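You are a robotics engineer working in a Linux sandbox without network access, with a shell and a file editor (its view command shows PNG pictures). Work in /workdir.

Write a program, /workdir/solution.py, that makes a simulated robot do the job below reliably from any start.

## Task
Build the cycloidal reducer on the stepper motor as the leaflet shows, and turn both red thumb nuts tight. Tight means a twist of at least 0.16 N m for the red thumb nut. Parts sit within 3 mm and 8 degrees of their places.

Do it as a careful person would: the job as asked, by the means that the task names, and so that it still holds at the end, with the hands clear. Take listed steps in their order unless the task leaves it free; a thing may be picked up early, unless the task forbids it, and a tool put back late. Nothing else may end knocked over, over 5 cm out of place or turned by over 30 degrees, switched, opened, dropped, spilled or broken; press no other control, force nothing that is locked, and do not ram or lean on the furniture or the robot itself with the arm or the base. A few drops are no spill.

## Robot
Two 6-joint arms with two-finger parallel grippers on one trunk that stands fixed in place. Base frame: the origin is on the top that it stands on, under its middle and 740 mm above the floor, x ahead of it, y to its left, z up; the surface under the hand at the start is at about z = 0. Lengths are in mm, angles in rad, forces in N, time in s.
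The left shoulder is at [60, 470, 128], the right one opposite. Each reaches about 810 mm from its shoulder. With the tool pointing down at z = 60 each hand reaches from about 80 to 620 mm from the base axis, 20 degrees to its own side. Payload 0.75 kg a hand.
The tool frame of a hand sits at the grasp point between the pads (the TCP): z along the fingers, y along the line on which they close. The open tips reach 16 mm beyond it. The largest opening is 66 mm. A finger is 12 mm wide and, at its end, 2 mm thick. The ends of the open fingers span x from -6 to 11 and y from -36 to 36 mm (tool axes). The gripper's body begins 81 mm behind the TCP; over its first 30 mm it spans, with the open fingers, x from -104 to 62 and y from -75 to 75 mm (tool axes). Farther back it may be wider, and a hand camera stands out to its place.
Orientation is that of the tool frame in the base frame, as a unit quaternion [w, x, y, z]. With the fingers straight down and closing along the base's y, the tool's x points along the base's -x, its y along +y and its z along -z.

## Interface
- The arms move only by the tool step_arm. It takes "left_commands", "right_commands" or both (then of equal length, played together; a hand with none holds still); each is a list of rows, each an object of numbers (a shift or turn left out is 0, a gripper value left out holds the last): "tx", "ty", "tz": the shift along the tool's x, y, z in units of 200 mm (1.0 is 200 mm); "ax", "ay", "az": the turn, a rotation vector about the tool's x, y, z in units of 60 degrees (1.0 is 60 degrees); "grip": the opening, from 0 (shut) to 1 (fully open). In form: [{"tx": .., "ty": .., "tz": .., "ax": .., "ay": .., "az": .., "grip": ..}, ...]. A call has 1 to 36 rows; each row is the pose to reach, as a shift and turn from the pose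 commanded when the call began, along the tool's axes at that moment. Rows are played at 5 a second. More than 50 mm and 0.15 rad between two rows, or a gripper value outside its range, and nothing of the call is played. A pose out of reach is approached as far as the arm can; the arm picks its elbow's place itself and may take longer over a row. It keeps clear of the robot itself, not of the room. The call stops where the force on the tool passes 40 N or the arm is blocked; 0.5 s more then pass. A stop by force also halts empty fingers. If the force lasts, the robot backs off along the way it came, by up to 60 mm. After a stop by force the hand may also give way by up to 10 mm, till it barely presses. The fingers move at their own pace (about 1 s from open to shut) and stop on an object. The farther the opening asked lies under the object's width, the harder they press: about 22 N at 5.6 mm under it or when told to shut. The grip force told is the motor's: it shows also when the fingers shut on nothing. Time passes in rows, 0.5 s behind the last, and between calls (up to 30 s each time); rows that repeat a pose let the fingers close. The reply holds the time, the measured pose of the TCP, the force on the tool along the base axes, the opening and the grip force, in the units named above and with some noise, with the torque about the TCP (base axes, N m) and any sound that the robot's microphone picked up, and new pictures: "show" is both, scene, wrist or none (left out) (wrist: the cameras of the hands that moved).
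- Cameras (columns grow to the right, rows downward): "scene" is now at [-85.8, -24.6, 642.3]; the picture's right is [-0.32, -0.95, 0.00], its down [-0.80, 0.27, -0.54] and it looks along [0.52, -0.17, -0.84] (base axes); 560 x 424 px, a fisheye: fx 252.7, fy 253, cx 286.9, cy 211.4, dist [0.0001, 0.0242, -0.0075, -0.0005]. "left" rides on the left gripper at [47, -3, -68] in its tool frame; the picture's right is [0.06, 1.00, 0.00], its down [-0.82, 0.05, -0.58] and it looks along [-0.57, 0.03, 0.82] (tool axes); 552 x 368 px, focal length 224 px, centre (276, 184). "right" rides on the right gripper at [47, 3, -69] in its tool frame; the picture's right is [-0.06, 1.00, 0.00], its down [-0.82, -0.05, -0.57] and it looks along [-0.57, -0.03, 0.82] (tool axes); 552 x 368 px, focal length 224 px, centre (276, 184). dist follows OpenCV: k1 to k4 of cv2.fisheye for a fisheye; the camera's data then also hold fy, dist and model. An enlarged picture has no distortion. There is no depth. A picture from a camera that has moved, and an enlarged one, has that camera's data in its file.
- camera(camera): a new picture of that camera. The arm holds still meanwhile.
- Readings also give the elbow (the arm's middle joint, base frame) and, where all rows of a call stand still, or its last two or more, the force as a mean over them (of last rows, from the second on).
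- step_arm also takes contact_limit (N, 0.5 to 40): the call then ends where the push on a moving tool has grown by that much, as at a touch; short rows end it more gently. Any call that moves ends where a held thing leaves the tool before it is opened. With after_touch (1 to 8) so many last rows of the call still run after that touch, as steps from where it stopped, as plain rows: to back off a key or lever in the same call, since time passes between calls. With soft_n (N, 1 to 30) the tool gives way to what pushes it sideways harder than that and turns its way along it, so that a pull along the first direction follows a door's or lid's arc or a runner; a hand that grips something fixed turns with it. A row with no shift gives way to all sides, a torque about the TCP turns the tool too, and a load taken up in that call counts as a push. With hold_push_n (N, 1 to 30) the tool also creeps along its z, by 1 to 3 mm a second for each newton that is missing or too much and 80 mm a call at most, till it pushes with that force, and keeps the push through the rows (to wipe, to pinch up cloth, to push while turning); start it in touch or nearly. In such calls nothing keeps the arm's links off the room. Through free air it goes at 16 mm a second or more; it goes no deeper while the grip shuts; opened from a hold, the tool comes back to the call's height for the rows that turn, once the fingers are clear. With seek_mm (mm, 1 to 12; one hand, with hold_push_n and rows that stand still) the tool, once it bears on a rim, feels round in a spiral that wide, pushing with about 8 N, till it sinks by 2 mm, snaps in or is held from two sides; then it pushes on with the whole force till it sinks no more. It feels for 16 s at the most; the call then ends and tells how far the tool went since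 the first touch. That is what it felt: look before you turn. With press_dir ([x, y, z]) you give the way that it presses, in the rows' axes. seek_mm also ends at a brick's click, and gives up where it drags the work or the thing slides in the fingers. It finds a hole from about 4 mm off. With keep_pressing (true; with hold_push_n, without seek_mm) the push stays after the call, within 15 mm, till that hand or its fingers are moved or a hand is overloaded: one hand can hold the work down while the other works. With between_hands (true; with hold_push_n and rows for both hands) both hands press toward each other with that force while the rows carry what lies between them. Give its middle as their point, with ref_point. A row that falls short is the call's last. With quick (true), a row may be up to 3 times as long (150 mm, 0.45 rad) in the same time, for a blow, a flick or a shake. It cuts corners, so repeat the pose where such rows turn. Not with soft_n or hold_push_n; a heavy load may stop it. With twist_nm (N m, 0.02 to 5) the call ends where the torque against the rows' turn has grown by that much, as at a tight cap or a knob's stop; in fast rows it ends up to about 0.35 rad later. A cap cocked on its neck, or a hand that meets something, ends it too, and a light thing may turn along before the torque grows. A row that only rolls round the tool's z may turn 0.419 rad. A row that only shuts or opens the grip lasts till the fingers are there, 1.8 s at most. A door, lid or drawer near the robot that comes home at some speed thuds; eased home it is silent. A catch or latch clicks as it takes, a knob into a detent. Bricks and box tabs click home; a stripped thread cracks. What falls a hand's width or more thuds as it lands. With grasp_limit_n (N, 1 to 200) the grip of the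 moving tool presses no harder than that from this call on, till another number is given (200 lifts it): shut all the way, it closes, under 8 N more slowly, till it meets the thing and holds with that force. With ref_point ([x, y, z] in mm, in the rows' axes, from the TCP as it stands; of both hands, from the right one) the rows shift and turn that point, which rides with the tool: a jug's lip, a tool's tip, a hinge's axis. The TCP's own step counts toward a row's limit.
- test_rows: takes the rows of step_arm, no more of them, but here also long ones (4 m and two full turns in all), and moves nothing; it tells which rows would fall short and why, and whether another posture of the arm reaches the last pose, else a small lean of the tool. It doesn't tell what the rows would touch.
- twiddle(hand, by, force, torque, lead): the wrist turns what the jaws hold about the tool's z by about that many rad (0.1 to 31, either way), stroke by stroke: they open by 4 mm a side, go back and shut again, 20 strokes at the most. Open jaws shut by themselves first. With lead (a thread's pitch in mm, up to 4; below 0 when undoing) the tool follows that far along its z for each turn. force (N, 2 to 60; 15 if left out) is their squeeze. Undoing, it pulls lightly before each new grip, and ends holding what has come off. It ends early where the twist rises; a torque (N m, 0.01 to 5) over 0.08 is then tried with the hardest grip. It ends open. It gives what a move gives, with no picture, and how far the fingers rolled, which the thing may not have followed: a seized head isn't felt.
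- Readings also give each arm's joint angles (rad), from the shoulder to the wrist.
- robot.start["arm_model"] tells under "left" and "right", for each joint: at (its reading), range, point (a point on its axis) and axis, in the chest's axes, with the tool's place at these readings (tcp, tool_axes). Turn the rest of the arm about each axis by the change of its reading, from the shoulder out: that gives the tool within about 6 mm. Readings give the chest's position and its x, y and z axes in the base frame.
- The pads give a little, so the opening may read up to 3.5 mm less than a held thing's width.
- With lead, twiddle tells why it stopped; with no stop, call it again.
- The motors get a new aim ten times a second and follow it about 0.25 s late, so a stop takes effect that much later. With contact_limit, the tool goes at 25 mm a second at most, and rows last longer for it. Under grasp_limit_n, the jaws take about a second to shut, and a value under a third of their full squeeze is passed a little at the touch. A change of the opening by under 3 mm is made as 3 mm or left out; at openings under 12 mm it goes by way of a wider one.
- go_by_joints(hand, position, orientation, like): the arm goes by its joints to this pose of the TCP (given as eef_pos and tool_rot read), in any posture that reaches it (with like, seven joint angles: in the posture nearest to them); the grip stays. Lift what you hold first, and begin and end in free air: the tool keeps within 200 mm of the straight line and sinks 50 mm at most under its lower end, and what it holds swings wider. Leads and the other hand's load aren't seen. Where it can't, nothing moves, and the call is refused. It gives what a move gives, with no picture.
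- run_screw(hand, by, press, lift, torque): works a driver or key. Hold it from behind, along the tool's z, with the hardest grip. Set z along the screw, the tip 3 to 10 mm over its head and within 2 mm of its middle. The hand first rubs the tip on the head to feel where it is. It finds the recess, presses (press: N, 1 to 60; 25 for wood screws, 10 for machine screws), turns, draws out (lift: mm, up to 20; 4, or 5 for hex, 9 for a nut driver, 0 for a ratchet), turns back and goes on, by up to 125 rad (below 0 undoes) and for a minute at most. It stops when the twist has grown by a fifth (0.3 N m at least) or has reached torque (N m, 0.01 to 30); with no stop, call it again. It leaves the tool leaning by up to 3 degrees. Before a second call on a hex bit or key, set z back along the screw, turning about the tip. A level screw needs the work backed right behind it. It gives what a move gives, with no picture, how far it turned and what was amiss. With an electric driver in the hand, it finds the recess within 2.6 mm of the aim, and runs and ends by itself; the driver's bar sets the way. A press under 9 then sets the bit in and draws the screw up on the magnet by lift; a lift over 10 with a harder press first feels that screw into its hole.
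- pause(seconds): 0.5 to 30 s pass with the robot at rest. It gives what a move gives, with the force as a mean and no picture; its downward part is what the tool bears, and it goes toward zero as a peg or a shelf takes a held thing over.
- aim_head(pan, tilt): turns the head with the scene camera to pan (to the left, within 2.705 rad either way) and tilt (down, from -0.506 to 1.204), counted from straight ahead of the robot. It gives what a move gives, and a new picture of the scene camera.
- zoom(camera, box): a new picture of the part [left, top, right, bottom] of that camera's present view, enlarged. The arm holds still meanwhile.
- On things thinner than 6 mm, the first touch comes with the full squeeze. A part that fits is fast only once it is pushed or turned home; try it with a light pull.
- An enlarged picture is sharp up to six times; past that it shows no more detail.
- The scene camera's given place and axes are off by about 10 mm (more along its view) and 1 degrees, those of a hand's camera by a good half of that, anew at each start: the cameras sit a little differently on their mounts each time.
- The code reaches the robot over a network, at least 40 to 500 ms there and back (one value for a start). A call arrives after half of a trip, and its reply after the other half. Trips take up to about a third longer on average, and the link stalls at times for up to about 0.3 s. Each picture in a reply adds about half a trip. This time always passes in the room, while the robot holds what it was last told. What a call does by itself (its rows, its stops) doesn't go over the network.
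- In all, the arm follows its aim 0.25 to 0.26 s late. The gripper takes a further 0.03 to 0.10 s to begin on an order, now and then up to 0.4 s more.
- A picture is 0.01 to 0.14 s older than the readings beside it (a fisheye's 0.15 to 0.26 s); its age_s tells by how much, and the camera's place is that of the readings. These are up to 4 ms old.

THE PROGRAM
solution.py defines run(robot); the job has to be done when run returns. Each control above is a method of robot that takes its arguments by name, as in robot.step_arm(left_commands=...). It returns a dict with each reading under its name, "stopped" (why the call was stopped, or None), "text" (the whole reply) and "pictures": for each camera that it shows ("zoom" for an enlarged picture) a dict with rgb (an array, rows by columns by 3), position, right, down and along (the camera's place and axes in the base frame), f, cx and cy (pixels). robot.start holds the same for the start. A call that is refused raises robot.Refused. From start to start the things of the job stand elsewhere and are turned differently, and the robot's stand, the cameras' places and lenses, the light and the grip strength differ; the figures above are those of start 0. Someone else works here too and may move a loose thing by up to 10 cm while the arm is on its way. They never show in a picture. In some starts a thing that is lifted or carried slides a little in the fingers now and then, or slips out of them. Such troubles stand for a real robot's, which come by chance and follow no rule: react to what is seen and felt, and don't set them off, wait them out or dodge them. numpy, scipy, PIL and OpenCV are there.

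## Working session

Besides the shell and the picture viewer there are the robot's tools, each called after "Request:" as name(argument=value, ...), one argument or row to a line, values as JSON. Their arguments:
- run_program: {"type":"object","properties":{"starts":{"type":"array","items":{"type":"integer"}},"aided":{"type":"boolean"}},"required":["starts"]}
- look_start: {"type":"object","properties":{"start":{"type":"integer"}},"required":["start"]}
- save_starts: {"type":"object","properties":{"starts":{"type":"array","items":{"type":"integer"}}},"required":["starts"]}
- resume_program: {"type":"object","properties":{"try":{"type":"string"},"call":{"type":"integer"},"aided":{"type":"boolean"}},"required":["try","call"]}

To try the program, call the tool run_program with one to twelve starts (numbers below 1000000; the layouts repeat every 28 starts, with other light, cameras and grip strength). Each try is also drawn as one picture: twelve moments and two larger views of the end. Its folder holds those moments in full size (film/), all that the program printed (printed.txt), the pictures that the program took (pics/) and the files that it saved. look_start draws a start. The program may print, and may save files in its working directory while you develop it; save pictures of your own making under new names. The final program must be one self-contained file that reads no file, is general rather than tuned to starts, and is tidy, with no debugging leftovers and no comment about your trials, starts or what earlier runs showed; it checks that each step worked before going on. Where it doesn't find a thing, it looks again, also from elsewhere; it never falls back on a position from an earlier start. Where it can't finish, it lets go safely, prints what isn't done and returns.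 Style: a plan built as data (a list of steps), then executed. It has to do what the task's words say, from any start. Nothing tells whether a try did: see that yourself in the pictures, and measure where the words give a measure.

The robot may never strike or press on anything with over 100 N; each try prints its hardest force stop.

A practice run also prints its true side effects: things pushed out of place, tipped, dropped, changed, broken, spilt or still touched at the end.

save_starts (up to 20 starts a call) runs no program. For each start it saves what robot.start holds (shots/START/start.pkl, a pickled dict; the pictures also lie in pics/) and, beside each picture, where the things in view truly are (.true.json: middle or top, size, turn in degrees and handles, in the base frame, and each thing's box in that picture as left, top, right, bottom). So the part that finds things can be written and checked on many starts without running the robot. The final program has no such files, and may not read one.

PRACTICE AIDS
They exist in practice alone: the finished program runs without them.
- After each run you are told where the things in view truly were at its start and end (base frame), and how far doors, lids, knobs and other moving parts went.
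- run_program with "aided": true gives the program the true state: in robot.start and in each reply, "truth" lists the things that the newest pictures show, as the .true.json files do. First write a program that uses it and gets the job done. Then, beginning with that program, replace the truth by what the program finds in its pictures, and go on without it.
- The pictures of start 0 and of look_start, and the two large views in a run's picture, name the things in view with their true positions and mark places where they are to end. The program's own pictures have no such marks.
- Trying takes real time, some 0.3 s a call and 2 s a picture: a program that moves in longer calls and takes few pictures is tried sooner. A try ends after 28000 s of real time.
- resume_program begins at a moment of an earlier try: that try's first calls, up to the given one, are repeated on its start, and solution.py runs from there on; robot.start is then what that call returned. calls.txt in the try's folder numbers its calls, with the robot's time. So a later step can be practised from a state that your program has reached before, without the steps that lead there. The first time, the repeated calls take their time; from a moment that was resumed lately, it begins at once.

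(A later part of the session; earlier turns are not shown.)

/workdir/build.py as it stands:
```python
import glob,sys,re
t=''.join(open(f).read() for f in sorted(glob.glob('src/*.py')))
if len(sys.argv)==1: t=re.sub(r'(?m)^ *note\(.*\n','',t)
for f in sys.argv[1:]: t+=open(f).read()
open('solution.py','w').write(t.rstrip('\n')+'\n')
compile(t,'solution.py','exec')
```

```bash
cd /workdir && cat src/f_hand.py
```

```text
# ---------------------------------------------------------------- hands

FIT_FLOOR = np.diag(np.square([0.5, 0.5, 0.5, 0.003, 0.003, 0.003]))
PICK_SLACK, RELEASE_SLACK = 14.0, 8.0       # how much wider than a part the fingers open
PAD_MIDDLE, OVERLAP = 2.5, 4.0              # where the pads hold a part: along the tool's x, and behind their tips
LEVERS = np.array([500, 500, 400, 200, 200, 100])       # mm that the hand moves for a rad of each joint
PITCH, FULL_ROLL, TIGHT = 1.0, 2.75, 0.16   # of the studs; of a stroke, to either side; N m
NUT_GRASP = pose((PAD_MIDDLE, 0, TIP_REACH + 5.5), (np.pi, 0, 0))
FEELERS = ((0, 0), (1.4, 0), (2.0, 0.02), (2.0, -0.02), (2.6, 0.04), (2.6, -0.04), (3.2, 0.065), (3.2, -0.065))


def clasp(kind, T, yaw, lean=0.0):
    """The tool pose that takes a part at pose T, with the fingertips clear of the table."""
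    waist = carry(T, (0, 0, kind.hold + OVERLAP))
    waist[2] = max(waist[2], OVERLAP * np.cos(lean) + 5 * abs(np.sin(lean)) + 1.5)
    return downward(waist, yaw) @ pose(turn=(0, -lean, 0)) @ pose((-PAD_MIDDLE, 0, OVERLAP - TIP_REACH))


def off_table(T):
    """Whether the hand keeps off the table at tool pose T; its far parts need more room than the fingertips."""
    points = hand_points(FULL_GAP)
    return (carry(T, points)[:, 2] - 0.06 * (TIP_REACH - points[:, 2])).min() > -0.5


class Hand(Arm):
    """An arm that looks, finds its way over the bench, and handles parts."""

    def __init__(self, robot, side, bench):
        super().__init__(robot, side)
        self.bench, self.taught = bench, False
        self.rest = downward(self.shoulder * (0, 0.87, 0) + (290, 0, 270), 0)
        self.part, self.grasp = None, None          # what it holds, and that part's pose in the tool's frame

    # -- finding the way

    def reaches(self, T):
        """Whether the arm gets to pose T without reaching closely past the trunk."""
        reach = T[:3, 3] - self.shoulder
        along, aside, _ = rot(-azimuth(reach) * UP) @ -self.shoulder
        return self.posture(T)[1] < 0.1 and (abs(aside) > 150 or np.hypot(*reach[:2]) < along + 45)

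    def body(self):
        if self.part is None:
            return hand_points(max(self.opening, self.gap))
        return np.vstack([hand_points(self.part.kind.width), carry(self.grasp, self.part.kind.points)])

    def clear(self, way):
        """Whether the hand keeps its distance on a way through these postures; over the ends less has to do."""
        def probe(q):
            points = carry(self.tool(q), body)
            return points[0, :2], min(self.bench.room(points, self.part), points[:, 2].min())

        body = self.body()
        ends = [probe(self.q), probe(way[-1])]
        for a, b in zip([self.q] + way, way):
            for q in np.linspace(a, b, int(abs(b - a) @ LEVERS / 14) + 2)[1:]:
                place, room = probe(q)
                if room < min(14, *(least - 1.5 + 0.15 * max(np.linalg.norm(place - end) - 10, 0) for end, least in ends)):
                    return False
        return True

    def ways(self, T):
        """Ways to pose T, the low and short ones first; the later ones roll the hand at a roomy place."""
        start = self.here()
        yield [self.posture(T)[0]]
        for place in (None, (230, 0), (230, self.shoulder[1] / 3), (280, self.shoulder[1] / 2), self.rest[:2, 3],
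                      self.shoulder[:2] * (1, 0.5)):
            for height in (130, 150, 170, 195, 230, 95, 65):
                up, down = ([self.posture(raised(P, rise))[0] for rise in np.linspace(0, max(0, height - P[2, 3]), 4)]
                            for P in (start, T))
                hubs = [np.r_[self.posture(downward((*place, height + 20), 0))[0][:5], end[-1][5]] for end in (up, down)
                        if place is not None]
                yield up[1:] + hubs + down[::-1]

    def travel(self, *poses):
        """Goes to the first of these poses to which a way is clear, or as near as the arm reaches; returns its number."""
        self.regain_step()
        for number, T in enumerate(poses):
            way = next(filter(self.clear, self.ways(T)), None)
            if way is not None:
                self.follow(way, pace=22.0 if self.part else 35.0)
                return number
        raise Trouble("the %s hand finds no clear way" % self.side)

    def park(self):
        if np.linalg.norm(self.here()[:3, 3] - self.rest[:3, 3]) > 40:
            self.travel(self.rest)

    def settle(self, T, within=1.5):
        """Glides to pose T, again and less fussily while the joints leave the tool too far from it."""
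        for slack in (1, 1, 1.2, 1.4, 1.6, 1.8, 2, 2.2, 2.4):
            self.glide(T)
            note('settle', self, slack, within, (inv(T) @ self.here())[:3, 3])
            if np.linalg.norm(self.here()[:3, 3] - T[:3, 3]) < within * slack:
                return
        raise Trouble("the %s hand does not settle" % self.side)

    # -- looking

    def look(self):
        view = View(self.robot.camera(camera=self.side)["pictures"][self.side])
        view.pose = self.eye()
        return view

    def overlook(self, place):
        """Goes to where the camera looks down on this place, from a side picked by chance."""
        self.opening = FULL_GAP
        poses = [downward((*(place - back * way), 160), azimuth(way))
                 for back in (40, 110, 180) for way in CHANCE.permutation(ring(1, 12))]
        self.travel(*(T for T in poses if self.reaches(T) and self.bench.room(carry(T, self.body())) > 20))

    def closer(self, view, kind, T, margin=4):
        """An enlarged picture of a part at pose T; view is the hand's present picture."""
        most = np.clip(kind.shape.finest * (inv(view.pose) @ T)[2, 3] / view.f, 1, 6)
        box = view.box(kind.envelope(T, margin), 1.5, most)
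        if most < 1.7 or min(box[2] - box[0], box[3] - box[1]) < 40 or box[3] - box[1] > 0.7 * view.size[1]:
            return view
        zoom = View(self.robot.zoom(camera=self.side, box=box)["pictures"]["zoom"])
        zoom.pose = view.pose @ inv(view.given) @ zoom.given
        return zoom

    def blockers(self, view, shape, T, subject=None):
        """What may hide a shape at pose T: everything but the subject itself."""
        camera, tool = inv(view.pose), self.here()
        if self.part:
            self.part.pose = tool @ self.grasp
        blockers = [(hull, camera @ tool, 1.0) for hull in finger_hulls(self.part.kind.width if self.part else self.gap)]
        blockers += [(part.kind.shape, camera @ part.pose, 1.0) for part in self.bench.parts
                     if part is not subject and np.linalg.norm(part.pose[:3, 3] - T[:3, 3]) < 110]
        return blockers + [(MOTOR, camera @ self.bench.motor, 0.5)] * (shape is not MOTOR)

    def measure(self, view, shape, T, subject=None, **search):
        """The fit of a shape near pose T."""
        return view.search(shape, inv(view.pose) @ T, self.blockers(view, shape, T, subject), **search)

    def rummage(self, view, kind, starts, subject=None):
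        """The best fit of a part from any of these rough poses."""
        seen = [inv(view.pose) @ T for T in starts]
        middle = view.project(carry(seen[0], kind.middle))
        patch = max(self.bench.patches(view, kind), default=None,
                    key=lambda pixels: (1 / (10 + np.square(pixels - middle).sum(1))).sum())
        return view.rummage(kind.shape, seen, self.blockers(view, kind.shape, starts[0], subject), patch)

    def make_out(self, view, kind, point):
        """The pose of a fallen part on the line of sight to this point, on the table or on the motor, if there is one."""
        def on_line(T, level):
            place = view.ground(pixel, level + carry(T, kind.middle)[2])
            return pose((*place[:2], level)) @ T

        pixel, attitudes = view.project(carry(inv(view.pose), point)), kind.attitudes()
        levels = [0] + [level for level in PLATE_HEIGHT + np.arange(2, 52, 12)
                        if np.linalg.norm((on_line(attitudes[0], level) - self.bench.motor)[:2, 3]) < 75]
        zoom = self.closer(view, kind, on_line(attitudes[0], levels[-1]), kind.radius)
        fit = max((self.rummage(zoom, kind, [on_line(T, level) for T in attitudes]) for level in levels), key=Fit.worth)
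        note('madeout', self, fit, zoom, kind.shape, zoom.pose @ fit.T)
        return zoom.pose @ fit.T if fit.share > 0.65 and fit.hits > 100 else None

    def seek(self, kind):
        """Adds the unknown parts of this kind that the hand's picture shows, as they lie."""
        bench, view = self.bench, self.look()
        points = [place + kind.middle for place in bench.spot(view, kind)]
        if kind is COVERS:
            points = [carry(bench.find_cover(view)[1], kind.middle), carry(bench.motor, (0, 0, STUD_TOP))]
        for point in points:
            T = self.make_out(view, kind, point) if kind in bench.missing() else None
            if T is not None and all(np.linalg.norm(part.middle() - carry(T, kind.middle)) > kind.radius
                                     for part in bench.parts if part.kind is kind):
                upright = slant(T) * kind.radius < 3 and T[2, 3] < 12
                bench.parts.append(Part(kind, standing(T)) if upright else Part(kind, T, DOUBTFUL))
                note('found', self, kind.name, carry(T, kind.middle), 'slant %.0f' % np.degrees(slant(T)))
                note('world')

    def sight_fingers(self):
        """Learns from the fingertips how the camera sits on the hand; tells whether it made them out."""
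        fit = self.look().search(fingertips(self.gap), inv(self.mount()), far=(22, 22, 26),
                                 spread=(9, 9, 9, 0.012, 0.012, 0.012), tries=6)
        note('fingers', self, fit)
        return fit.share > 0.8 and self.learn(lambda errors: vector(inv(fit.T) @ inv(self.mount(errors))),
                                              4 * fit.covariance + FIT_FLOOR / 4)

    def sight_motor(self, view, far=6.0):
        """Learns from the motor where the hand truly is, and returns the motor's pose as seen from there."""
        motor = self.bench.motor
        fit = self.measure(view, MOTOR, motor, far=(far, far, 0.7 * far), tries=3 if far < 20 else 5,
                           spread=(far, far, far, far / 400, far / 400, far / 400))
        note('motor', self, fit, view, MOTOR, motor)
        if fit.share < 0.5 or fit.hits < 40 or not self.learn(
                lambda errors: vector(inv(fit.T) @ inv(self.tool(self.q, errors) @ self.mount(errors)) @ motor),
                6 * fit.covariance + FIT_FLOOR):
            raise Trouble("the %s hand cannot make out the motor" % self.side)
        view.pose = self.eye()
        return view.pose @ fit.T

    def sight_part(self, part, far, turn_known=True):
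        """Measures a part that stands on the table, which also tells how high the hand is."""
        kind, view = part.kind, self.look()
        turns = (0,) if turn_known or not kind.period else np.arange(0, kind.period, 0.08)
        for zoomed in (False, True):
            view = self.closer(view, kind, part.pose) if zoomed else view
            fit = self.measure(view, kind.shape, part.pose, part, far=(2, 2, 3) if zoomed else (far, far, 3),
                               turns=turns, spread=(5, 5, 3, 0.005, 0.005, 0.05))
            note('part', self, fit, view, kind.shape, part.pose)
            if fit.share < 0.5:
                self.bench.forget(part)
                raise Trouble("the %s is not where it was" % kind.name)
            if zoomed:
                in_camera = inv(self.eye()) @ view.pose
                self.learn(lambda errors: (self.tool(self.q, errors) @ self.mount(errors) @ in_camera @ fit.T)[2, 3:],
                           np.eye(1) * (4 * fit.covariance[2, 2] + 1.5 ** 2))
                view.pose = self.eye() @ in_camera
            level = 0.7 * (view.pose @ fit.T)[2, 3] if zoomed else 0
            middle = view.ground(view.project(carry(fit.T, kind.middle)), level + kind.height / 2)
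            part.pose = pose(middle - kind.middle, (0, 0, heading(view.pose @ fit.T)))

    def sight_fallen(self, part):
        """Measures a part that may lie anyhow."""
        view = self.closer(self.look(), part.kind, part.pose, 10)
        turns = [pose(part.middle(), turn) @ pose(-part.middle()) for turn in np.vstack([0 * UP, np.eye(3), -np.eye(3)]) * 0.1]
        fit = self.rummage(view, part.kind, [turn @ part.pose for turn in turns], part)
        note('fallen', self, fit, view, part.kind.shape, part.pose)
        if fit.share < 0.6:
            raise Trouble("the %s does not lie as it seemed to" % part.kind.name)
        part.pose = view.pose @ fit.T

    def sight_pins(self, part):
        """Looks under the flange's plate from the side, to tell how its pins stand."""
        body, options = hand_points(FULL_GAP), []
        for yaw in np.arange(16) * TURN / 16:
            T = downward(part.pose[:3, 3] + 10 * UP, yaw) @ pose(turn=(0, -0.6, 0)) @ pose((0, 0, -115))
            sight = np.linspace(part.middle(), carry(T, self.mount()[:3, 3]), 10)
            if self.reaches(T) and self.bench.room(carry(T, body)) > 16:
                options.append((min(self.bench.room(sight, part), 25) - 2 * abs(self.posture(T)[0] - self.q).sum(), T))
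        self.opening = FULL_GAP
        self.travel(*(T for _, T in sorted(options, key=lambda option: -option[0])))
        self.sight_part(part, 14.0, turn_known=False)

    def holds(self):
        return self.part is not None and self.opening == 0 and self.gap > 0.75 * self.part.kind.width

    def sight_load(self, view):
        """Measures how the part lies in the fingers, between which it may have slid or swivelled."""
        kind = self.part.kind
        if not self.holds():
            raise Trouble("the %s is not in the %s hand" % (kind.name, self.side))
        spread = (2, 2, 2, 0.03, 0.03, 1e-4 if kind is FLANGES else 0.03)
        held = self.here() @ self.grasp
        zoom = self.closer(view, kind, held)
        fit = self.measure(zoom, kind.shape, held, self.part, far=(4, 4, 4), spread=spread)
        note('load', self, fit, zoom, kind.shape, held)
        if fit.share < 0.65:
            tips = pose((PAD_MIDDLE, 0, TIP_REACH))
            swivels = [self.here() @ tips @ pose(turn=(0, angle, 0)) @ inv(tips) @ self.grasp for angle in span(0.72, 0.12)]
            held = view.pose @ max((self.measure(view, kind.shape, T, self.part, far=(8, 8, 10), spread=spread, tries=2)
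                                    for T in swivels), key=Fit.worth).T
            zoom = self.closer(view, kind, held)
            fit = self.measure(zoom, kind.shape, held, self.part, far=(2, 2, 3), spread=spread)
            note('load', self, fit, zoom, kind.shape, held)
        if fit.share < 0.5:
            raise Trouble("the %s cannot be made out in the %s hand" % (kind.name, self.side))
        self.grasp = inv(self.here()) @ zoom.pose @ fit.T

    # -- handling

    def pick(self, part, yaw, lean):
        """Takes a part and lifts it; a lobed one is tried from three sides if the fingers miss its hub's flats."""
        def sight(far, turn_known):
            return self.sight_part(part, far, turn_known) if loose else self.sight_fallen(part)

        kind, loose = part.kind, part.stage == LOOSE
        if loose and kind is FLANGES:
            self.sight_pins(part)
        self.opening = kind.width + PICK_SLACK
        above = kind.height - kind.hold
        self.travel(raised(clasp(kind, part.pose, yaw, lean), above + 28))
        sight(14.0, kind is FLANGES)
        self.settle(raised(clasp(kind, part.pose, kind.square(part.pose, yaw), lean), above + 6), 2.5)
        sight(4.0, True)
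        yaw = kind.square(part.pose, yaw)
        for turn in (0, TURN / 24, -TURN / 24) if loose and kind in (DISCS, FLANGES) and not lean else (0,):
            T = clasp(kind, part.pose, yaw + turn, lean)
            if turn:
                if self.gap < 0.935 * kind.width:
                    break
                self.grip(kind.width + RELEASE_SLACK)
            self.settle(T)
            self.grip(0)
            grasp = inv(self.here()) @ part.pose
            grasp[1, 3] -= carry(grasp, (0, 0, kind.hold))[1]
            note('grasp', self, grasp[:3, 3])
        self.part, self.grasp = part, grasp
        self.glide(raised(self.here(), 42 if part.pose[2, 3] > PLATE_HEIGHT - 10 else 20))
        self.sight_load(self.look())

    def release(self, slack=RELEASE_SLACK):
        """Opens the fingers and lifts them off the part."""
        part, kind = self.part, self.part.kind
        part.pose = self.here() @ self.grasp
        self.part = None
        self.grip(kind.width + slack)
        self.glide(raised(self.here(), kind.height - kind.hold + 16), learn=False)

    def set_down(self, poses):
        """Leaves the held part on the table in the first of these poses to which a way is clear."""
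        part = self.part
        T = poses[self.travel(*(raised(T, 15) @ inv(self.grasp) for T in poses))]
        sure = False
        with suppress(Trouble):
            self.sight_load(self.look())
            sure = slant(T) < 0.05
        self.settle(raised(T, 4) @ inv(self.grasp), 2.5)
        self.glide(raised(T, -2) @ inv(self.grasp), learn=False)
        note('down', self, self.foot(T), slant(T))
        self.release(PICK_SLACK)
        part.pose, part.stage = standing(part.pose), part.stage if sure else DOUBTFUL

    def foot(self, frame):
        """Where the held part's foot is in this frame."""
        return (inv(frame) @ self.here() @ self.grasp)[:3, 3]

    def sight_both(self, far=3.0):
        """Measures the held part and the motor in one picture; returns the motor's pose."""
        view = self.look()
        motor = self.sight_motor(view, far)
        self.sight_load(view)
        return motor

    def feel(self, place, sink, feelers):
        """Sets the held part's foot lightly on this place and feels round until it sinks in."""
        roll = self.q[5]
        for index, (radius, turn) in enumerate(feelers):
            circle = place + np.c_[ring(radius, 9), np.zeros(9)]
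            targets = [*circle, circle[0], place] if radius else [place]
            self.steer(self.grasp[:3, 3], targets, [roll + turn] * len(targets), 3.5 + 0.4 * index)
            note('feel', self, index, self.foot(pose(place)))
            if self.foot(pose(place))[2] < -sink:
                return True
        return False

    def seat(self, goal, gates, outward):
        """Lowers the held part to its pose on the motor, and leaves it pushed outward by so much.

        gates are the poses in which it meets a guide.
        """
        def hover(T, height):
            return motor @ raised(T, height) @ inv(self.grasp)

        motor, kind = self.bench.motor, self.part.kind
        self.travel(hover(gates[0], 14))
        motor = self.sight_both(6.0)
        for patience in (4, 4, 6, 4, 8, 8):
            self.settle(hover(gates[0], 4), 2.0)
            motor = self.sight_both()
            for gate in gates:
                if gate is not gates[0] and self.foot(motor @ gate)[2] > 5:
                    self.glide(hover(gate, 3), learn=False)
                note('gate', self, self.foot(motor @ gate), np.degrees(rotvec(inv(motor @ gate) @ self.here() @ self.grasp)))
                sink = min(2.2, gate[2, 3] - goal[2, 3] - 0.6)
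                if self.foot(motor @ gate)[2] > -sink and not self.feel((motor @ gate)[:3, 3], sink, FEELERS[:patience]):
                    break
            else:
                if self.foot(motor @ goal)[2] > 1:
                    self.glide(hover(goal @ spin(heading(inv(motor @ goal) @ self.here() @ self.grasp)), -1), learn=False)
                if outward:
                    self.steer(self.grasp[:3, 3], [carry(motor, goal[:3, 3] + outward * unit(goal[:3, 3]))], [self.q[5]])
            motor = self.sight_both()
            foot = self.foot(motor @ goal)
            note('seat', self, foot)
            if np.hypot(*foot[:2]) < 2 and foot[2] < 3:
                return motor
            self.glide(raised(self.here(), 6 - self.foot(motor @ gates[0])[2]), learn=False)
            motor = self.sight_both()
        raise Trouble("the %s does not go on" % kind.name)

    def roll_to(self, roll, place):
        """Lets go of the nut at this place, lifts the fingers, rolls them and lowers them round it again."""
        self.grip(NUTS.width + RELEASE_SLACK)
        self.grasp = NUT_GRASP
        rolls = np.linspace(self.q[5], roll, int(abs(roll - self.q[5]) / 0.36) + 2)
        self.steer(self.grasp[:3, 3], [place + 7 * UP] * len(rolls), rolls, learn=True)
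        for tolerance in (1.5, 1.5, 1.8, 2.2, 2.8):
            self.steer(self.grasp[:3, 3], [place], [roll], learn=True)
            note('regrip', self, self.foot(pose(place)))
            if np.linalg.norm(self.foot(pose(place))) < tolerance:
                return
        raise Trouble("the %s hand does not settle round the nut" % self.side)

    def creep(self, place, count):
        """Rolls on in small steps, and yields the twist that the wrist reads after each."""
        for _ in range(count):
            self.steer(self.grasp[:3, 3], [place], [self.q[5] + 0.045])
            note('twist', self, '%.2f %.2f' % (self.twist, self.q[5]))
            yield self.twist

    def tighten(self, place):
        """Turns the nut with three grips that span one of its flats; returns the best twist beyond the wrist's friction."""
        start = np.clip(self.q[5], -2.0, 1.5)
        self.roll_to(start - 0.3, place)
        friction, twists, best = np.mean(list(self.creep(place, 6))), [0, 0], 0
        for roll in start + np.arange(3) * TURN / 24:
            self.roll_to(roll, place)
            self.grip(0)
            for twist in self.creep(place, 5):
                twists.append(twist - friction)
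                best = max(best, np.mean(twists[-3:]))
                if best > 1.6 * TIGHT:
                    return best
        return best

    def stroke(self, place, bottom):
        """Rolls the held nut on from this place till the wrist's range ends or the nut resists.

        Returns its new place, and whether it resisted.
        """
        for _ in range(30):
            if not self.holds():
                raise Trouble("the nut has left the %s hand" % self.side)
            near, gap = place[2] < bottom + 0.8, self.gap
            rolls = np.linspace(self.q[5], min(self.q[5] + (0.25 if near else 0.7), FULL_ROLL), 3)[1:]
            place = place - (rolls[-1] - self.q[5]) * PITCH / TURN * UP
            self.steer(self.grasp[:3, 3], [place] * 2, rolls, 0.7)
            pushed = np.hypot(*self.foot(pose(place))[:2]) > 2.8
            resists = self.twist > 0.25 or (near and (pushed or abs(self.gap - gap) > 0.45))
            note('stroke', self, '%.2f %.2f left %.2f' % (self.twist, self.q[5], place[2] - bottom), self.foot(pose(place)))
            if resists or pushed or self.q[5] > FULL_ROLL - 0.1:
                break
        return place, resists

    def run_down(self, place, bottom):
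        """Turns the nut at this place down its stud to the height bottom, and tight; returns the best twist."""
        twists = [0]
        for _ in range(25):
            resists = twists[-1] > 0.6 * TIGHT
            if not resists:
                self.roll_to(-FULL_ROLL, place)
                self.grip(0)
                place, resists = self.stroke(place, bottom)
            if resists:
                twists.append(self.tighten(place))
                note('round', self, twists[-1])
            if twists[-1] > 1.5 * TIGHT or sum(twist > 0.6 * TIGHT for twist in twists) == 3 or place[2] < bottom - 1.5:
                break
        return max(twists)

    def inspect(self, part, goal, far=3.0):
        """Measures how a part sits near pose goal on the motor.

        Returns the motor's pose as seen from here and the part's pose on it, which is None if it is not there.
        """
        kind, view = part.kind, self.look()
        motor = self.sight_motor(view)
        view = self.closer(view, kind, motor @ goal)
        fit = self.measure(view, kind.shape, motor @ goal, part, far=(far, far, far + 2),
                           spread=(2, 2, 3, 0.02, 0.02, 1e-4 if kind is FLANGES else 0.05))
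        note('check', self, fit, view, kind.shape, motor @ goal)
        return motor, inv(motor) @ view.pose @ fit.T if fit.share > 0.5 else None

    def confirm(self, part, goal, slack):
        """Makes sure, if need be by a second look from higher up, that a part sits at most slack above pose goal."""
        for rise in (0, 20):
            if rise:
                self.glide(raised(self.here(), rise))
            lies = self.inspect(part, goal)[1]
            miss = None if lies is None else vector(inv(goal) @ lies)
            if lies is not None and np.hypot(*miss[:2]) < 2.5 and miss[2] < slack and np.linalg.norm(miss[3:]) < 0.12:
                return lies
        raise Trouble("the %s is not in its place" % part.kind.name)
```

```bash
cd /workdir && cat dev/head.py dev/x5.py && python3 build.py dev/head.py dev/x5.py && cat dev/ev.sh
```

```text
import pickle, time
np.set_printoptions(precision=2,suppress=True,linewidth=200)
LOG=[]; SPY=[None]; FITS=[]; _out=open('log.txt','w')
def say(*a):
    print('[%d]'%SPY[0].n,*a,file=_out,flush=True)
def truth(shape):
    names=[k.name for k in KINDS if k.shape is shape and k.period]
    if shape is MOTOR: names=['lobed disc','output flange']
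    return ' '.join('T:%s%d/%d'%(t['name'][0],t['yaw'],t['tilt']) for t in (LOG[-1][2].get('truth') or []) if t['name'] in names and (shape is not MOTOR or t['centre'][2]>60))
STATES={}
def checkpoint(job,k):
    b=job.bench
    STATES[k]=(SPY[0].n,pickle.dumps(dict(motor=b.motor,sheet=b.sheet,border=b.border,head=job.head_error,parts=[(KINDS.index(p.kind),p.pose,p.stage,p.off) for p in b.parts],
        hands=[{n:v for n,v in h.__dict__.items() if n not in('robot','bench','part')} for h in job.hands])))
    say('CHECKPOINT',k); pickle.dump(STATES,open('states.pkl','wb'))
def restore(job,blob):
    d=pickle.loads(blob); b=job.bench; b.motor,b.sheet,b.border,job.head_error=d['motor'],d['sheet'],d['border'],d['head']
    for k,T,f,*o in d['parts']: p=Part(KINDS[k],T); p.stage=int(f); p.off=o[0] if o else np.eye(4); b.parts.append(p)
    for h,v in zip(job.hands,d['hands']): h.__dict__.update(v); h.taught=True
def note(tag,hand=None,*a):
    if tag=='CHECKPOINT': return checkpoint(hand,sum(max(p.stage-1,0) for p in hand.bench.parts)) if all(h.taught for h in hand.hands) else 0
    if tag=='TROUBLE' and not isinstance(a[0],Trouble):
        import traceback; say('CRASH',traceback.format_exc()); print('CRASH',traceback.format_exc()[-300:])
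    if tag=='world':
        T={(t['name'],)+tuple(int(v) for v in t['centre'])+(t.get('tilt'),) for l in LOG[-3:] for t in (l[2].get('truth') or []) if t['name'] in [k.name for k in KINDS]}
        return say('world',' '.join('%s(%d,%d,%d/%s)'%(t[0][:3],*t[1:]) for t in sorted(T)))
    if a and isinstance(a[0],Fit):
        f=a[0]; s='%.2f %d'%(f.share,f.hits)
        if len(a)>1:
            view,shape,T=a[1:4]; d=vector(inv(T)@view.pose@f.T); s+=' f%d d %s %s sd %s'%(view.f,d[:3],np.degrees(d[3:]),np.sqrt(np.diag(f.covariance))[:3])
            FITS.append(dict(n=SPY[0].n,tag=tag,side=hand.side,pic=view.picture,pose=view.pose,T=f.T,prior=T,shape=[k for k,v in globals().items() if v is shape][0],tool=hand.here(),gap=hand.gap,q=hand.q,blockers=[(b if isinstance(b,Hull) else [k for k,v in globals().items() if v is b][0],B,m) and (b.planes if isinstance(b,Hull) else [k for k,v in globals().items() if v is b][0],B,m) for b,B,m in getattr(view,'blockers',[])]))
            if tag=='load': g=inv(hand.here())@view.pose@f.T; s+=' in-hand %s axis %s'%(g[:3,3],np.degrees(g[:2,2]))
        say(hand.side[0],tag,s,truth(a[2]) if len(a)>1 else '')
    elif hand is not None: say(hand.side[0],tag,*a,'F',hand.force,'gap',hand.gap)
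    else: say(tag,*a)
_search=View.search
def _s(self,shape,T,blockers=(),**k):
    self.blockers=blockers; return _search(self,shape,T,blockers,**k)
View.search=_s
class Spy:
    def __init__(s,robot):
        s._r=robot; s.start=robot.start; s.Refused=robot.Refused; s.n=0; LOG.append(('start',{},robot.start)); SPY[0]=s
    def __getattr__(s,name):
        def call(**kw):
            r=getattr(s._r,name)(**kw); s.n+=1; LOG.append((name,kw,{k:v for k,v in r.items() if k!='pictures'}))
            for p in r.get('pictures',{}).values(): p['call']=s.n
            if r.get('stopped'): say('%s STOPPED: %s'%(name,r['stopped']))
            extra=[l for l in r.get('text','').split('\n') if l and not l.startswith(('t:','stops so far','left','right','chest','head'))]
            if extra and name not in('camera','zoom','aim_head'): say(name,'TEXT',' | '.join(extra)[:400])
            return r
        return call
def save():
    pickle.dump((FITS,LOG),open('log.pkl','wb'))
_run=run; _init=Job.__init__
def print(*a,**k):
    import builtins
    if k or not str(a[0]).startswith('Trouble'): builtins.print(*a,**k)
def run(robot):
    robot=Spy(robot)
    if 'RESUME' in globals():
        robot.start=pickle.loads(RESUME[2])
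        def init(s,r): _init(s,r); restore(s,RESUME[1])
        Job.__init__=init
    try: _run(robot)
    except Exception:
        import traceback; print(traceback.format_exc()[-400:])
    save()
#!/bin/bash
# ev.sh RUN [start] : events
for d in /workdir/runs/$1_start${2:-*}; do echo "== ${d##*/}"; grep -E "DROP|TROUBLE|STOPPED|found|madeout 0.[0-6]" $d/log.txt | sed 's/ F \[.*//; s/ d \[.*//; s/ motor \[.*//; s/red thumb //; s/TROUBLE/!/; s/step_arm //; s/; the commanded.*//' | grep -v "stopped on its way" | cut -c1-130 | tr -s ' ' | tr '\n' ';'; echo; done
```

Request:
run_program(
  starts=[92,93,94,95,96,97,112,113,114,115,116,117],
  aided=true,
)

```text
start 92: the program ran to its end; ended at 24 s after 35 calls; force stops 0; side effects: none; picture: runs/038_start92/film.png
truly, at the start (base frame, mm): roller middle [285.0, 217.0, 8.0], turned -3.0 degrees; roller middle [400.0, 119.0, 8.0], turned 116.0 degrees; roller middle [403.0, 162.0, 8.0], turned 10.0 degrees; lobed disc middle [187.0, 181.0, 10.0], turned -96.0 degrees; output flange middle [151.0, -155.0, 24.0], turned -62.0 degrees; cover middle [334.0, -153.0, 8.0], turned -96.0 degrees; red thumb nut middle [202.0, -249.0, 7.0], turned 113.0 degrees; red thumb nut middle [424.0, -39.0, 7.0], turned -89.0 degrees; leaflet middle [557.0, -19.0, 133.0], turned -88.0 degrees; brass thumb nut middle [265.0, 375.0, 7.0], turned 90.0 degrees; brass thumb nut middle [205.0, 375.0, 7.0], turned 90.0 degrees; toothed rack middle [271.0, 475.0, 16.0], turned 86.0 degrees; cover plate middle [355.0, 475.0, 9.0], turned -2.0 degrees
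truly, at the end (base frame, mm): roller middle [208.0, -89.0, 8.0], turned 81.0 degrees; roller middle [285.0, 217.0, 8.0], turned -3.0 degrees; roller middle [202.0, 35.0, 8.0], turned -55.0 degrees; roller middle [199.0, -1.0, 8.0], turned -45.0 degrees; roller middle [400.0, 119.0, 8.0], turned 116.0 degrees; roller middle [403.0, 162.0, 8.0], turned 10.0 degrees; roller middle [142.0, 103.0, 8.0], turned 82.0 degrees; lobed disc middle [187.0, 181.0, 10.0], turned -96.0 degrees; output flange middle [151.0, -155.0, 24.0], turned -62.0 degrees; cover middle [334.0, -153.0, 8.0], turned -96.0 degrees; red thumb nut middle [202.0, -249.0, 7.0], turned 113.0 degrees; red thumb nut middle [424.0, -39.0, 7.0], turned -89.0 degrees; brass thumb nut middle [265.0, 375.0, 7.0], turned 90.0 degrees; toothed rack middle [271.0, 475.0, 16.0], turned 86.0 degrees; brass thumb nut middle [205.0, 375.0, 7.0], turned 90.0 degrees; cover plate middle [355.0, 475.0, 9.0], turned -2.0 degrees
ngs
    if self.find_motor(view):
       ~~~~~~~~~~~~~~~^^^^^^
  File "solution.py", line 1391, in find_motor
    fit = tile.search(MOTOR, inv(tile.pose) @ pose(guess[:3, 3]), (), *doubt)
TypeError: _s() takes from 3 to 4 positional arguments but 7 were given

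CRASH e "solution.py", line 1409, in get_bearings
    if self.find_motor(view):
       ~~~~~~~~~~~~~~~^^^^^^
  File "solution.py", line 1391, in find_motor
    fit = tile.search(MOTOR, inv(tile.pose) @ pose(guess[:3, 3]), (), *doubt)
TypeError: _s() takes from 3 to 4 positional arguments but 7 were given

CRASH e "solution.py", line 1409, in get_bearings
    if self.find_motor(view):
       ~~~~~~~~~~~~~~~^^^^^^
  File "solution.py", line 1391, in find_motor
    fit = tile.search(MOTOR, inv(tile.pose) @ pose(guess[:3, 3]), (), *doubt)
TypeError: _s() takes from 3 to 4 positional arguments but 7 were given

CRASH e "solution.py", line 1409, in get_bearings
    if self.find_motor(view):
       ~~~~~~~~~~~~~~~^^^^^^
  File "solution.py", line 1391, in find_motor
    fit = tile.search(MOTOR, inv(tile.pose) @ pose(guess[:3, 3]), (), *doubt)
TypeError: _s() takes from 3 to 4 positional arguments but 7 were given

CRASH e "solution.py", line 1409, in get_bearings
    if self.find_motor(view):
       ~~~~~~~~~~~~~~~^^^^^^
  File "solution.py", line 1391, in find_motor
    fit = tile.search(MOTOR, inv(tile.pose) @ pose(guess[:3, 3]), (), *doubt)
TypeError: _s() takes from 3 to 4 positional arguments but 7 were given

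CRASH e "solution.py", line 1409, in get_bearings
    if self.find_motor(view):
       ~~~~~~~~~~~~~~~^^^^^^
  File "solution.py", line 1391, in find_motor
    fit = tile.search(MOTOR, inv(tile.pose) @ pose(guess[:3, 3]), (), *doubt)
TypeError: _s() takes from 3 to 4 positional arguments but 7 were given

CRASH e "solution.py", line 1409, in get_bearings
    if self.find_motor(view):
       ~~~~~~~~~~~~~~~^^^^^^
  File "solution.py", line 1391, in find_motor
    fit = tile.search(MOTOR, inv(tile.pose) @ pose(guess[:3, 3]), (), *doubt)
TypeError: _s() takes from 3 to 4 positional arguments but 7 were given

Not done: find the motor, the leaflet and the parts.
Not done: let both hands learn where they truly are.
Not done: slide the seven rollers onto the pins.
Not done: set the lobed disc on the cam.
Not done: set the output flange's pins into the disc.
Not done: lay the cover over the flange and the studs.
Not done: start both red thumb nuts on the studs.
Not done: turn both red thumb nuts tight.

start 93: the program ran to its end; ended at 26 s after 35 calls; force stops 0; side effects: none; picture: runs/038_start93/film.png
truly, at the start (base frame, mm): roller middle [174.0, 149.0, 8.0], turned 34.0 degrees; roller middle [315.0, 163.0, 8.0], turned 89.0 degrees; roller middle [392.0, 150.0, 8.0], turned 25.0 degrees; roller middle [323.0, 280.0, 8.0], turned -32.0 degrees; roller middle [398.0, -7.0, 8.0], turned -94.0 degrees; lobed disc middle [181.0, -67.0, 10.0], turned 9.0 degrees; output flange middle [80.0, -216.0, 24.0], turned 2.0 degrees; cover middle [369.0, -215.0, 8.0], turned 49.0 degrees; red thumb nut middle [296.0, -326.0, 7.0], turned -19.0 degrees; red thumb nut middle [173.0, 2.0, 7.0], turned 78.0 degrees; leaflet middle [566.0, 53.0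, 133.0], turned -89.0 degrees; brass thumb nut middle [265.0, 375.0, 7.0], turned 90.0 degrees; brass thumb nut middle [205.0, 375.0, 7.0], turned 90.0 degrees; toothed rack middle [271.0, 475.0, 16.0], turned 86.0 degrees; cover plate middle [355.0, 475.0, 9.0], turned -2.0 degrees; toothed rack middle [195.0, 474.0, 16.0], turned -87.0 degrees
truly, at the end (base frame, mm): roller middle [195.0, 88.0, 8.0], turned -169.0 degrees; roller middle [174.0, 149.0, 8.0], turned 34.0 degrees; roller middle [315.0, 163.0, 8.0], turned 89.0 degrees; roller middle [392.0, 150.0, 8.0], turned 25.0 degrees; roller middle [323.0, 280.0, 8.0], turned -32.0 degrees; roller middle [398.0, -7.0, 8.0], turned -94.0 degrees; lobed disc middle [181.0, -67.0, 10.0], turned 9.0 degrees; output flange middle [80.0, -216.0, 24.0], turned 2.0 degrees; cover middle [369.0, -215.0, 8.0], turned 49.0 degrees; red thumb nut middle [296.0, -326.0, 7.0], turned -19.0 degrees; red thumb nut middle [173.0, 2.0, 7.0], turned 78.0 degrees; brass thumb nut middle [265.0, 375.0, 7.0], turned 90.0 degrees; toothed rack middle [271.0, 475.0, 16.0], turned 86.0 degrees; brass thumb nut middle [205.0, 375.0, 7.0], turned 90.0 degrees; cover plate middle [355.0, 475.0, 9.0], turned -2.0 degrees; toothed rack middle [195.0, 474.0, 16.0], turned -87.0 degrees
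ngs
    if self.find_motor(view):
       ~~~~~~~~~~~~~~~^^^^^^
  File "solution.py", line 1391, in find_motor
    fit = tile.search(MOTOR, inv(tile.pose) @ pose(guess[:3, 3]), (), *doubt)
TypeError: _s() takes from 3 to 4 positional arguments but 7 were given

CRASH e "solution.py", line 1409, in get_bearings
    if self.find_motor(view):
       ~~~~~~~~~~~~~~~^^^^^^
  File "solution.py", line 1391, in find_motor
    fit = tile.search(MOTOR, inv(tile.pose) @ pose(guess[:3, 3]), (), *doubt)
TypeError: _s() takes from 3 to 4 positional arguments but 7 were given

CRASH e "solution.py", line 1409, in get_bearings
    if self.find_motor(view):
       ~~~~~~~~~~~~~~~^^^^^^
  File "solution.py", line 1391, in find_motor
    fit = tile.search(MOTOR, inv(tile.pose) @ pose(guess[:3, 3]), (), *doubt)
TypeError: _s() takes from 3 to 4 positional arguments but 7 were given

CRASH e "solution.py", line 1409, in get_bearings
    if self.find_motor(view):
       ~~~~~~~~~~~~~~~^^^^^^
  File "solution.py", line 1391, in find_motor
    fit = tile.search(MOTOR, inv(tile.pose) @ pose(guess[:3, 3]), (), *doubt)
TypeError: _s() takes from 3 to 4 positional arguments but 7 were given

CRASH e "solution.py", line 1409, in get_bearings
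    if self.find_motor(view):
       ~~~~~~~~~~~~~~~^^^^^^
  File "solution.py", line 1391, in find_motor
    fit = tile.search(MOTOR, inv(tile.pose) @ pose(guess[:3, 3]), (), *doubt)
TypeError: _s() takes from 3 to 4 positional arguments but 7 were given

CRASH e "solution.py", line 1409, in get_bearings
    if self.find_motor(view):
       ~~~~~~~~~~~~~~~^^^^^^
  File "solution.py", line 1391, in find_motor
    fit = tile.search(MOTOR, inv(tile.pose) @ pose(guess[:3, 3]), (), *doubt)
TypeError: _s() takes from 3 to 4 positional arguments but 7 were given

CRASH e "solution.py", line 1409, in get_bearings
    if self.find_motor(view):
       ~~~~~~~~~~~~~~~^^^^^^
  File "solution.py", line 1391, in find_motor
    fit = tile.search(MOTOR, inv(tile.pose) @ pose(guess[:3, 3]), (), *doubt)
TypeError: _s() takes from 3 to 4 positional arguments but 7 were given

Not done: find the motor, the leaflet and the parts.
Not done: let both hands learn where they truly are.
Not done: slide the seven rollers onto the pins.
Not done: set the lobed disc on the cam.
Not done: set the output flange's pins into the disc.
Not done: lay the cover over the flange and the studs.
Not done: start both red thumb nuts on the studs.
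Not done: turn both red thumb nuts tight.

start 94: the program ran to its end; ended at 30 s after 35 calls; force stops 0; side effects: none; picture: runs/038_start94/film.png
truly, at the start (base frame, mm): roller middle [228.0, 186.0, 8.0], turned -85.0 degrees; roller middle [423.0, 38.0, 8.0], turned 167.0 degrees; roller middle [403.0, 144.0, 8.0], turned -92.0 degrees; roller middle [42.0, 270.0, 8.0], turned -173.0 degrees; roller middle [286.0, 298.0, 8.0], turned 6.0 degrees; roller middle [223.0, 223.0, 8.0], turned 29.0 degrees; roller middle [390.0, 54.0, 8.0], turned 14.0 degrees; lobed disc middle [300.0, 121.0, 10.0], turned 3.0 degrees; output flange middle [152.0, -42.0, 24.0], turned -155.0 degrees; cover middle [373.0, -112.0, 8.0], turned 171.0 degrees; red thumb nut middle [393.0, -24.0, 7.0], turned -11.0 degrees; red thumb nut middle [286.0, -349.0, 7.0], turned -86.0 degrees; leaflet middle [568.0, 52.0, 133.0], turned -89.0 degrees; brass thumb nut middle [265.0, 375.0, 7.0], turned 90.0 degrees; brass thumb nut middle [205.0, 375.0, 7.0], turned 90.0 degrees; toothed rack middle [270.0, 476.0, 16.0], turned 86.0 degrees
truly, at the end (base frame, mm): roller middle [228.0, 186.0, 8.0], turned -85.0 degrees; roller middle [423.0, 38.0, 8.0], turned 167.0 degrees; roller middle [403.0, 144.0, 8.0], turned -92.0 degrees; roller middle [286.0, 298.0, 8.0], turned 6.0 degrees; roller middle [223.0, 223.0, 8.0], turned 29.0 degrees; roller middle [390.0, 54.0, 8.0], turned 14.0 degrees; lobed disc middle [300.0, 121.0, 10.0], turned 3.0 degrees; output flange middle [152.0, -42.0, 24.0], turned -155.0 degrees; cover middle [373.0, -112.0, 8.0], turned 171.0 degrees; red thumb nut middle [393.0, -24.0, 7.0], turned -11.0 degrees; red thumb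 nut middle [286.0, -349.0, 7.0], turned -86.0 degrees; brass thumb nut middle [265.0, 375.0, 7.0], turned 90.0 degrees; toothed rack middle [270.0, 476.0, 16.0], turned 86.0 degrees; brass thumb nut middle [205.0, 375.0, 7.0], turned 90.0 degrees; cover plate middle [355.0, 475.0, 9.0], turned -2.0 degrees; toothed rack middle [194.0, 475.0, 16.0], turned -87.0 degrees
ngs
    if self.find_motor(view):
       ~~~~~~~~~~~~~~~^^^^^^
  File "solution.py", line 1391, in find_motor
    fit = tile.search(MOTOR, inv(tile.pose) @ pose(guess[:3, 3]), (), *doubt)
TypeError: _s() takes from 3 to 4 positional arguments but 7 were given

CRASH e "solution.py", line 1409, in get_bearings
    if self.find_motor(view):
       ~~~~~~~~~~~~~~~^^^^^^
  File "solution.py", line 1391, in find_motor
    fit = tile.search(MOTOR, inv(tile.pose) @ pose(guess[:3, 3]), (), *doubt)
TypeError: _s() takes from 3 to 4 positional arguments but 7 were given

CRASH e "solution.py", line 1409, in get_bearings
    if self.find_motor(view):
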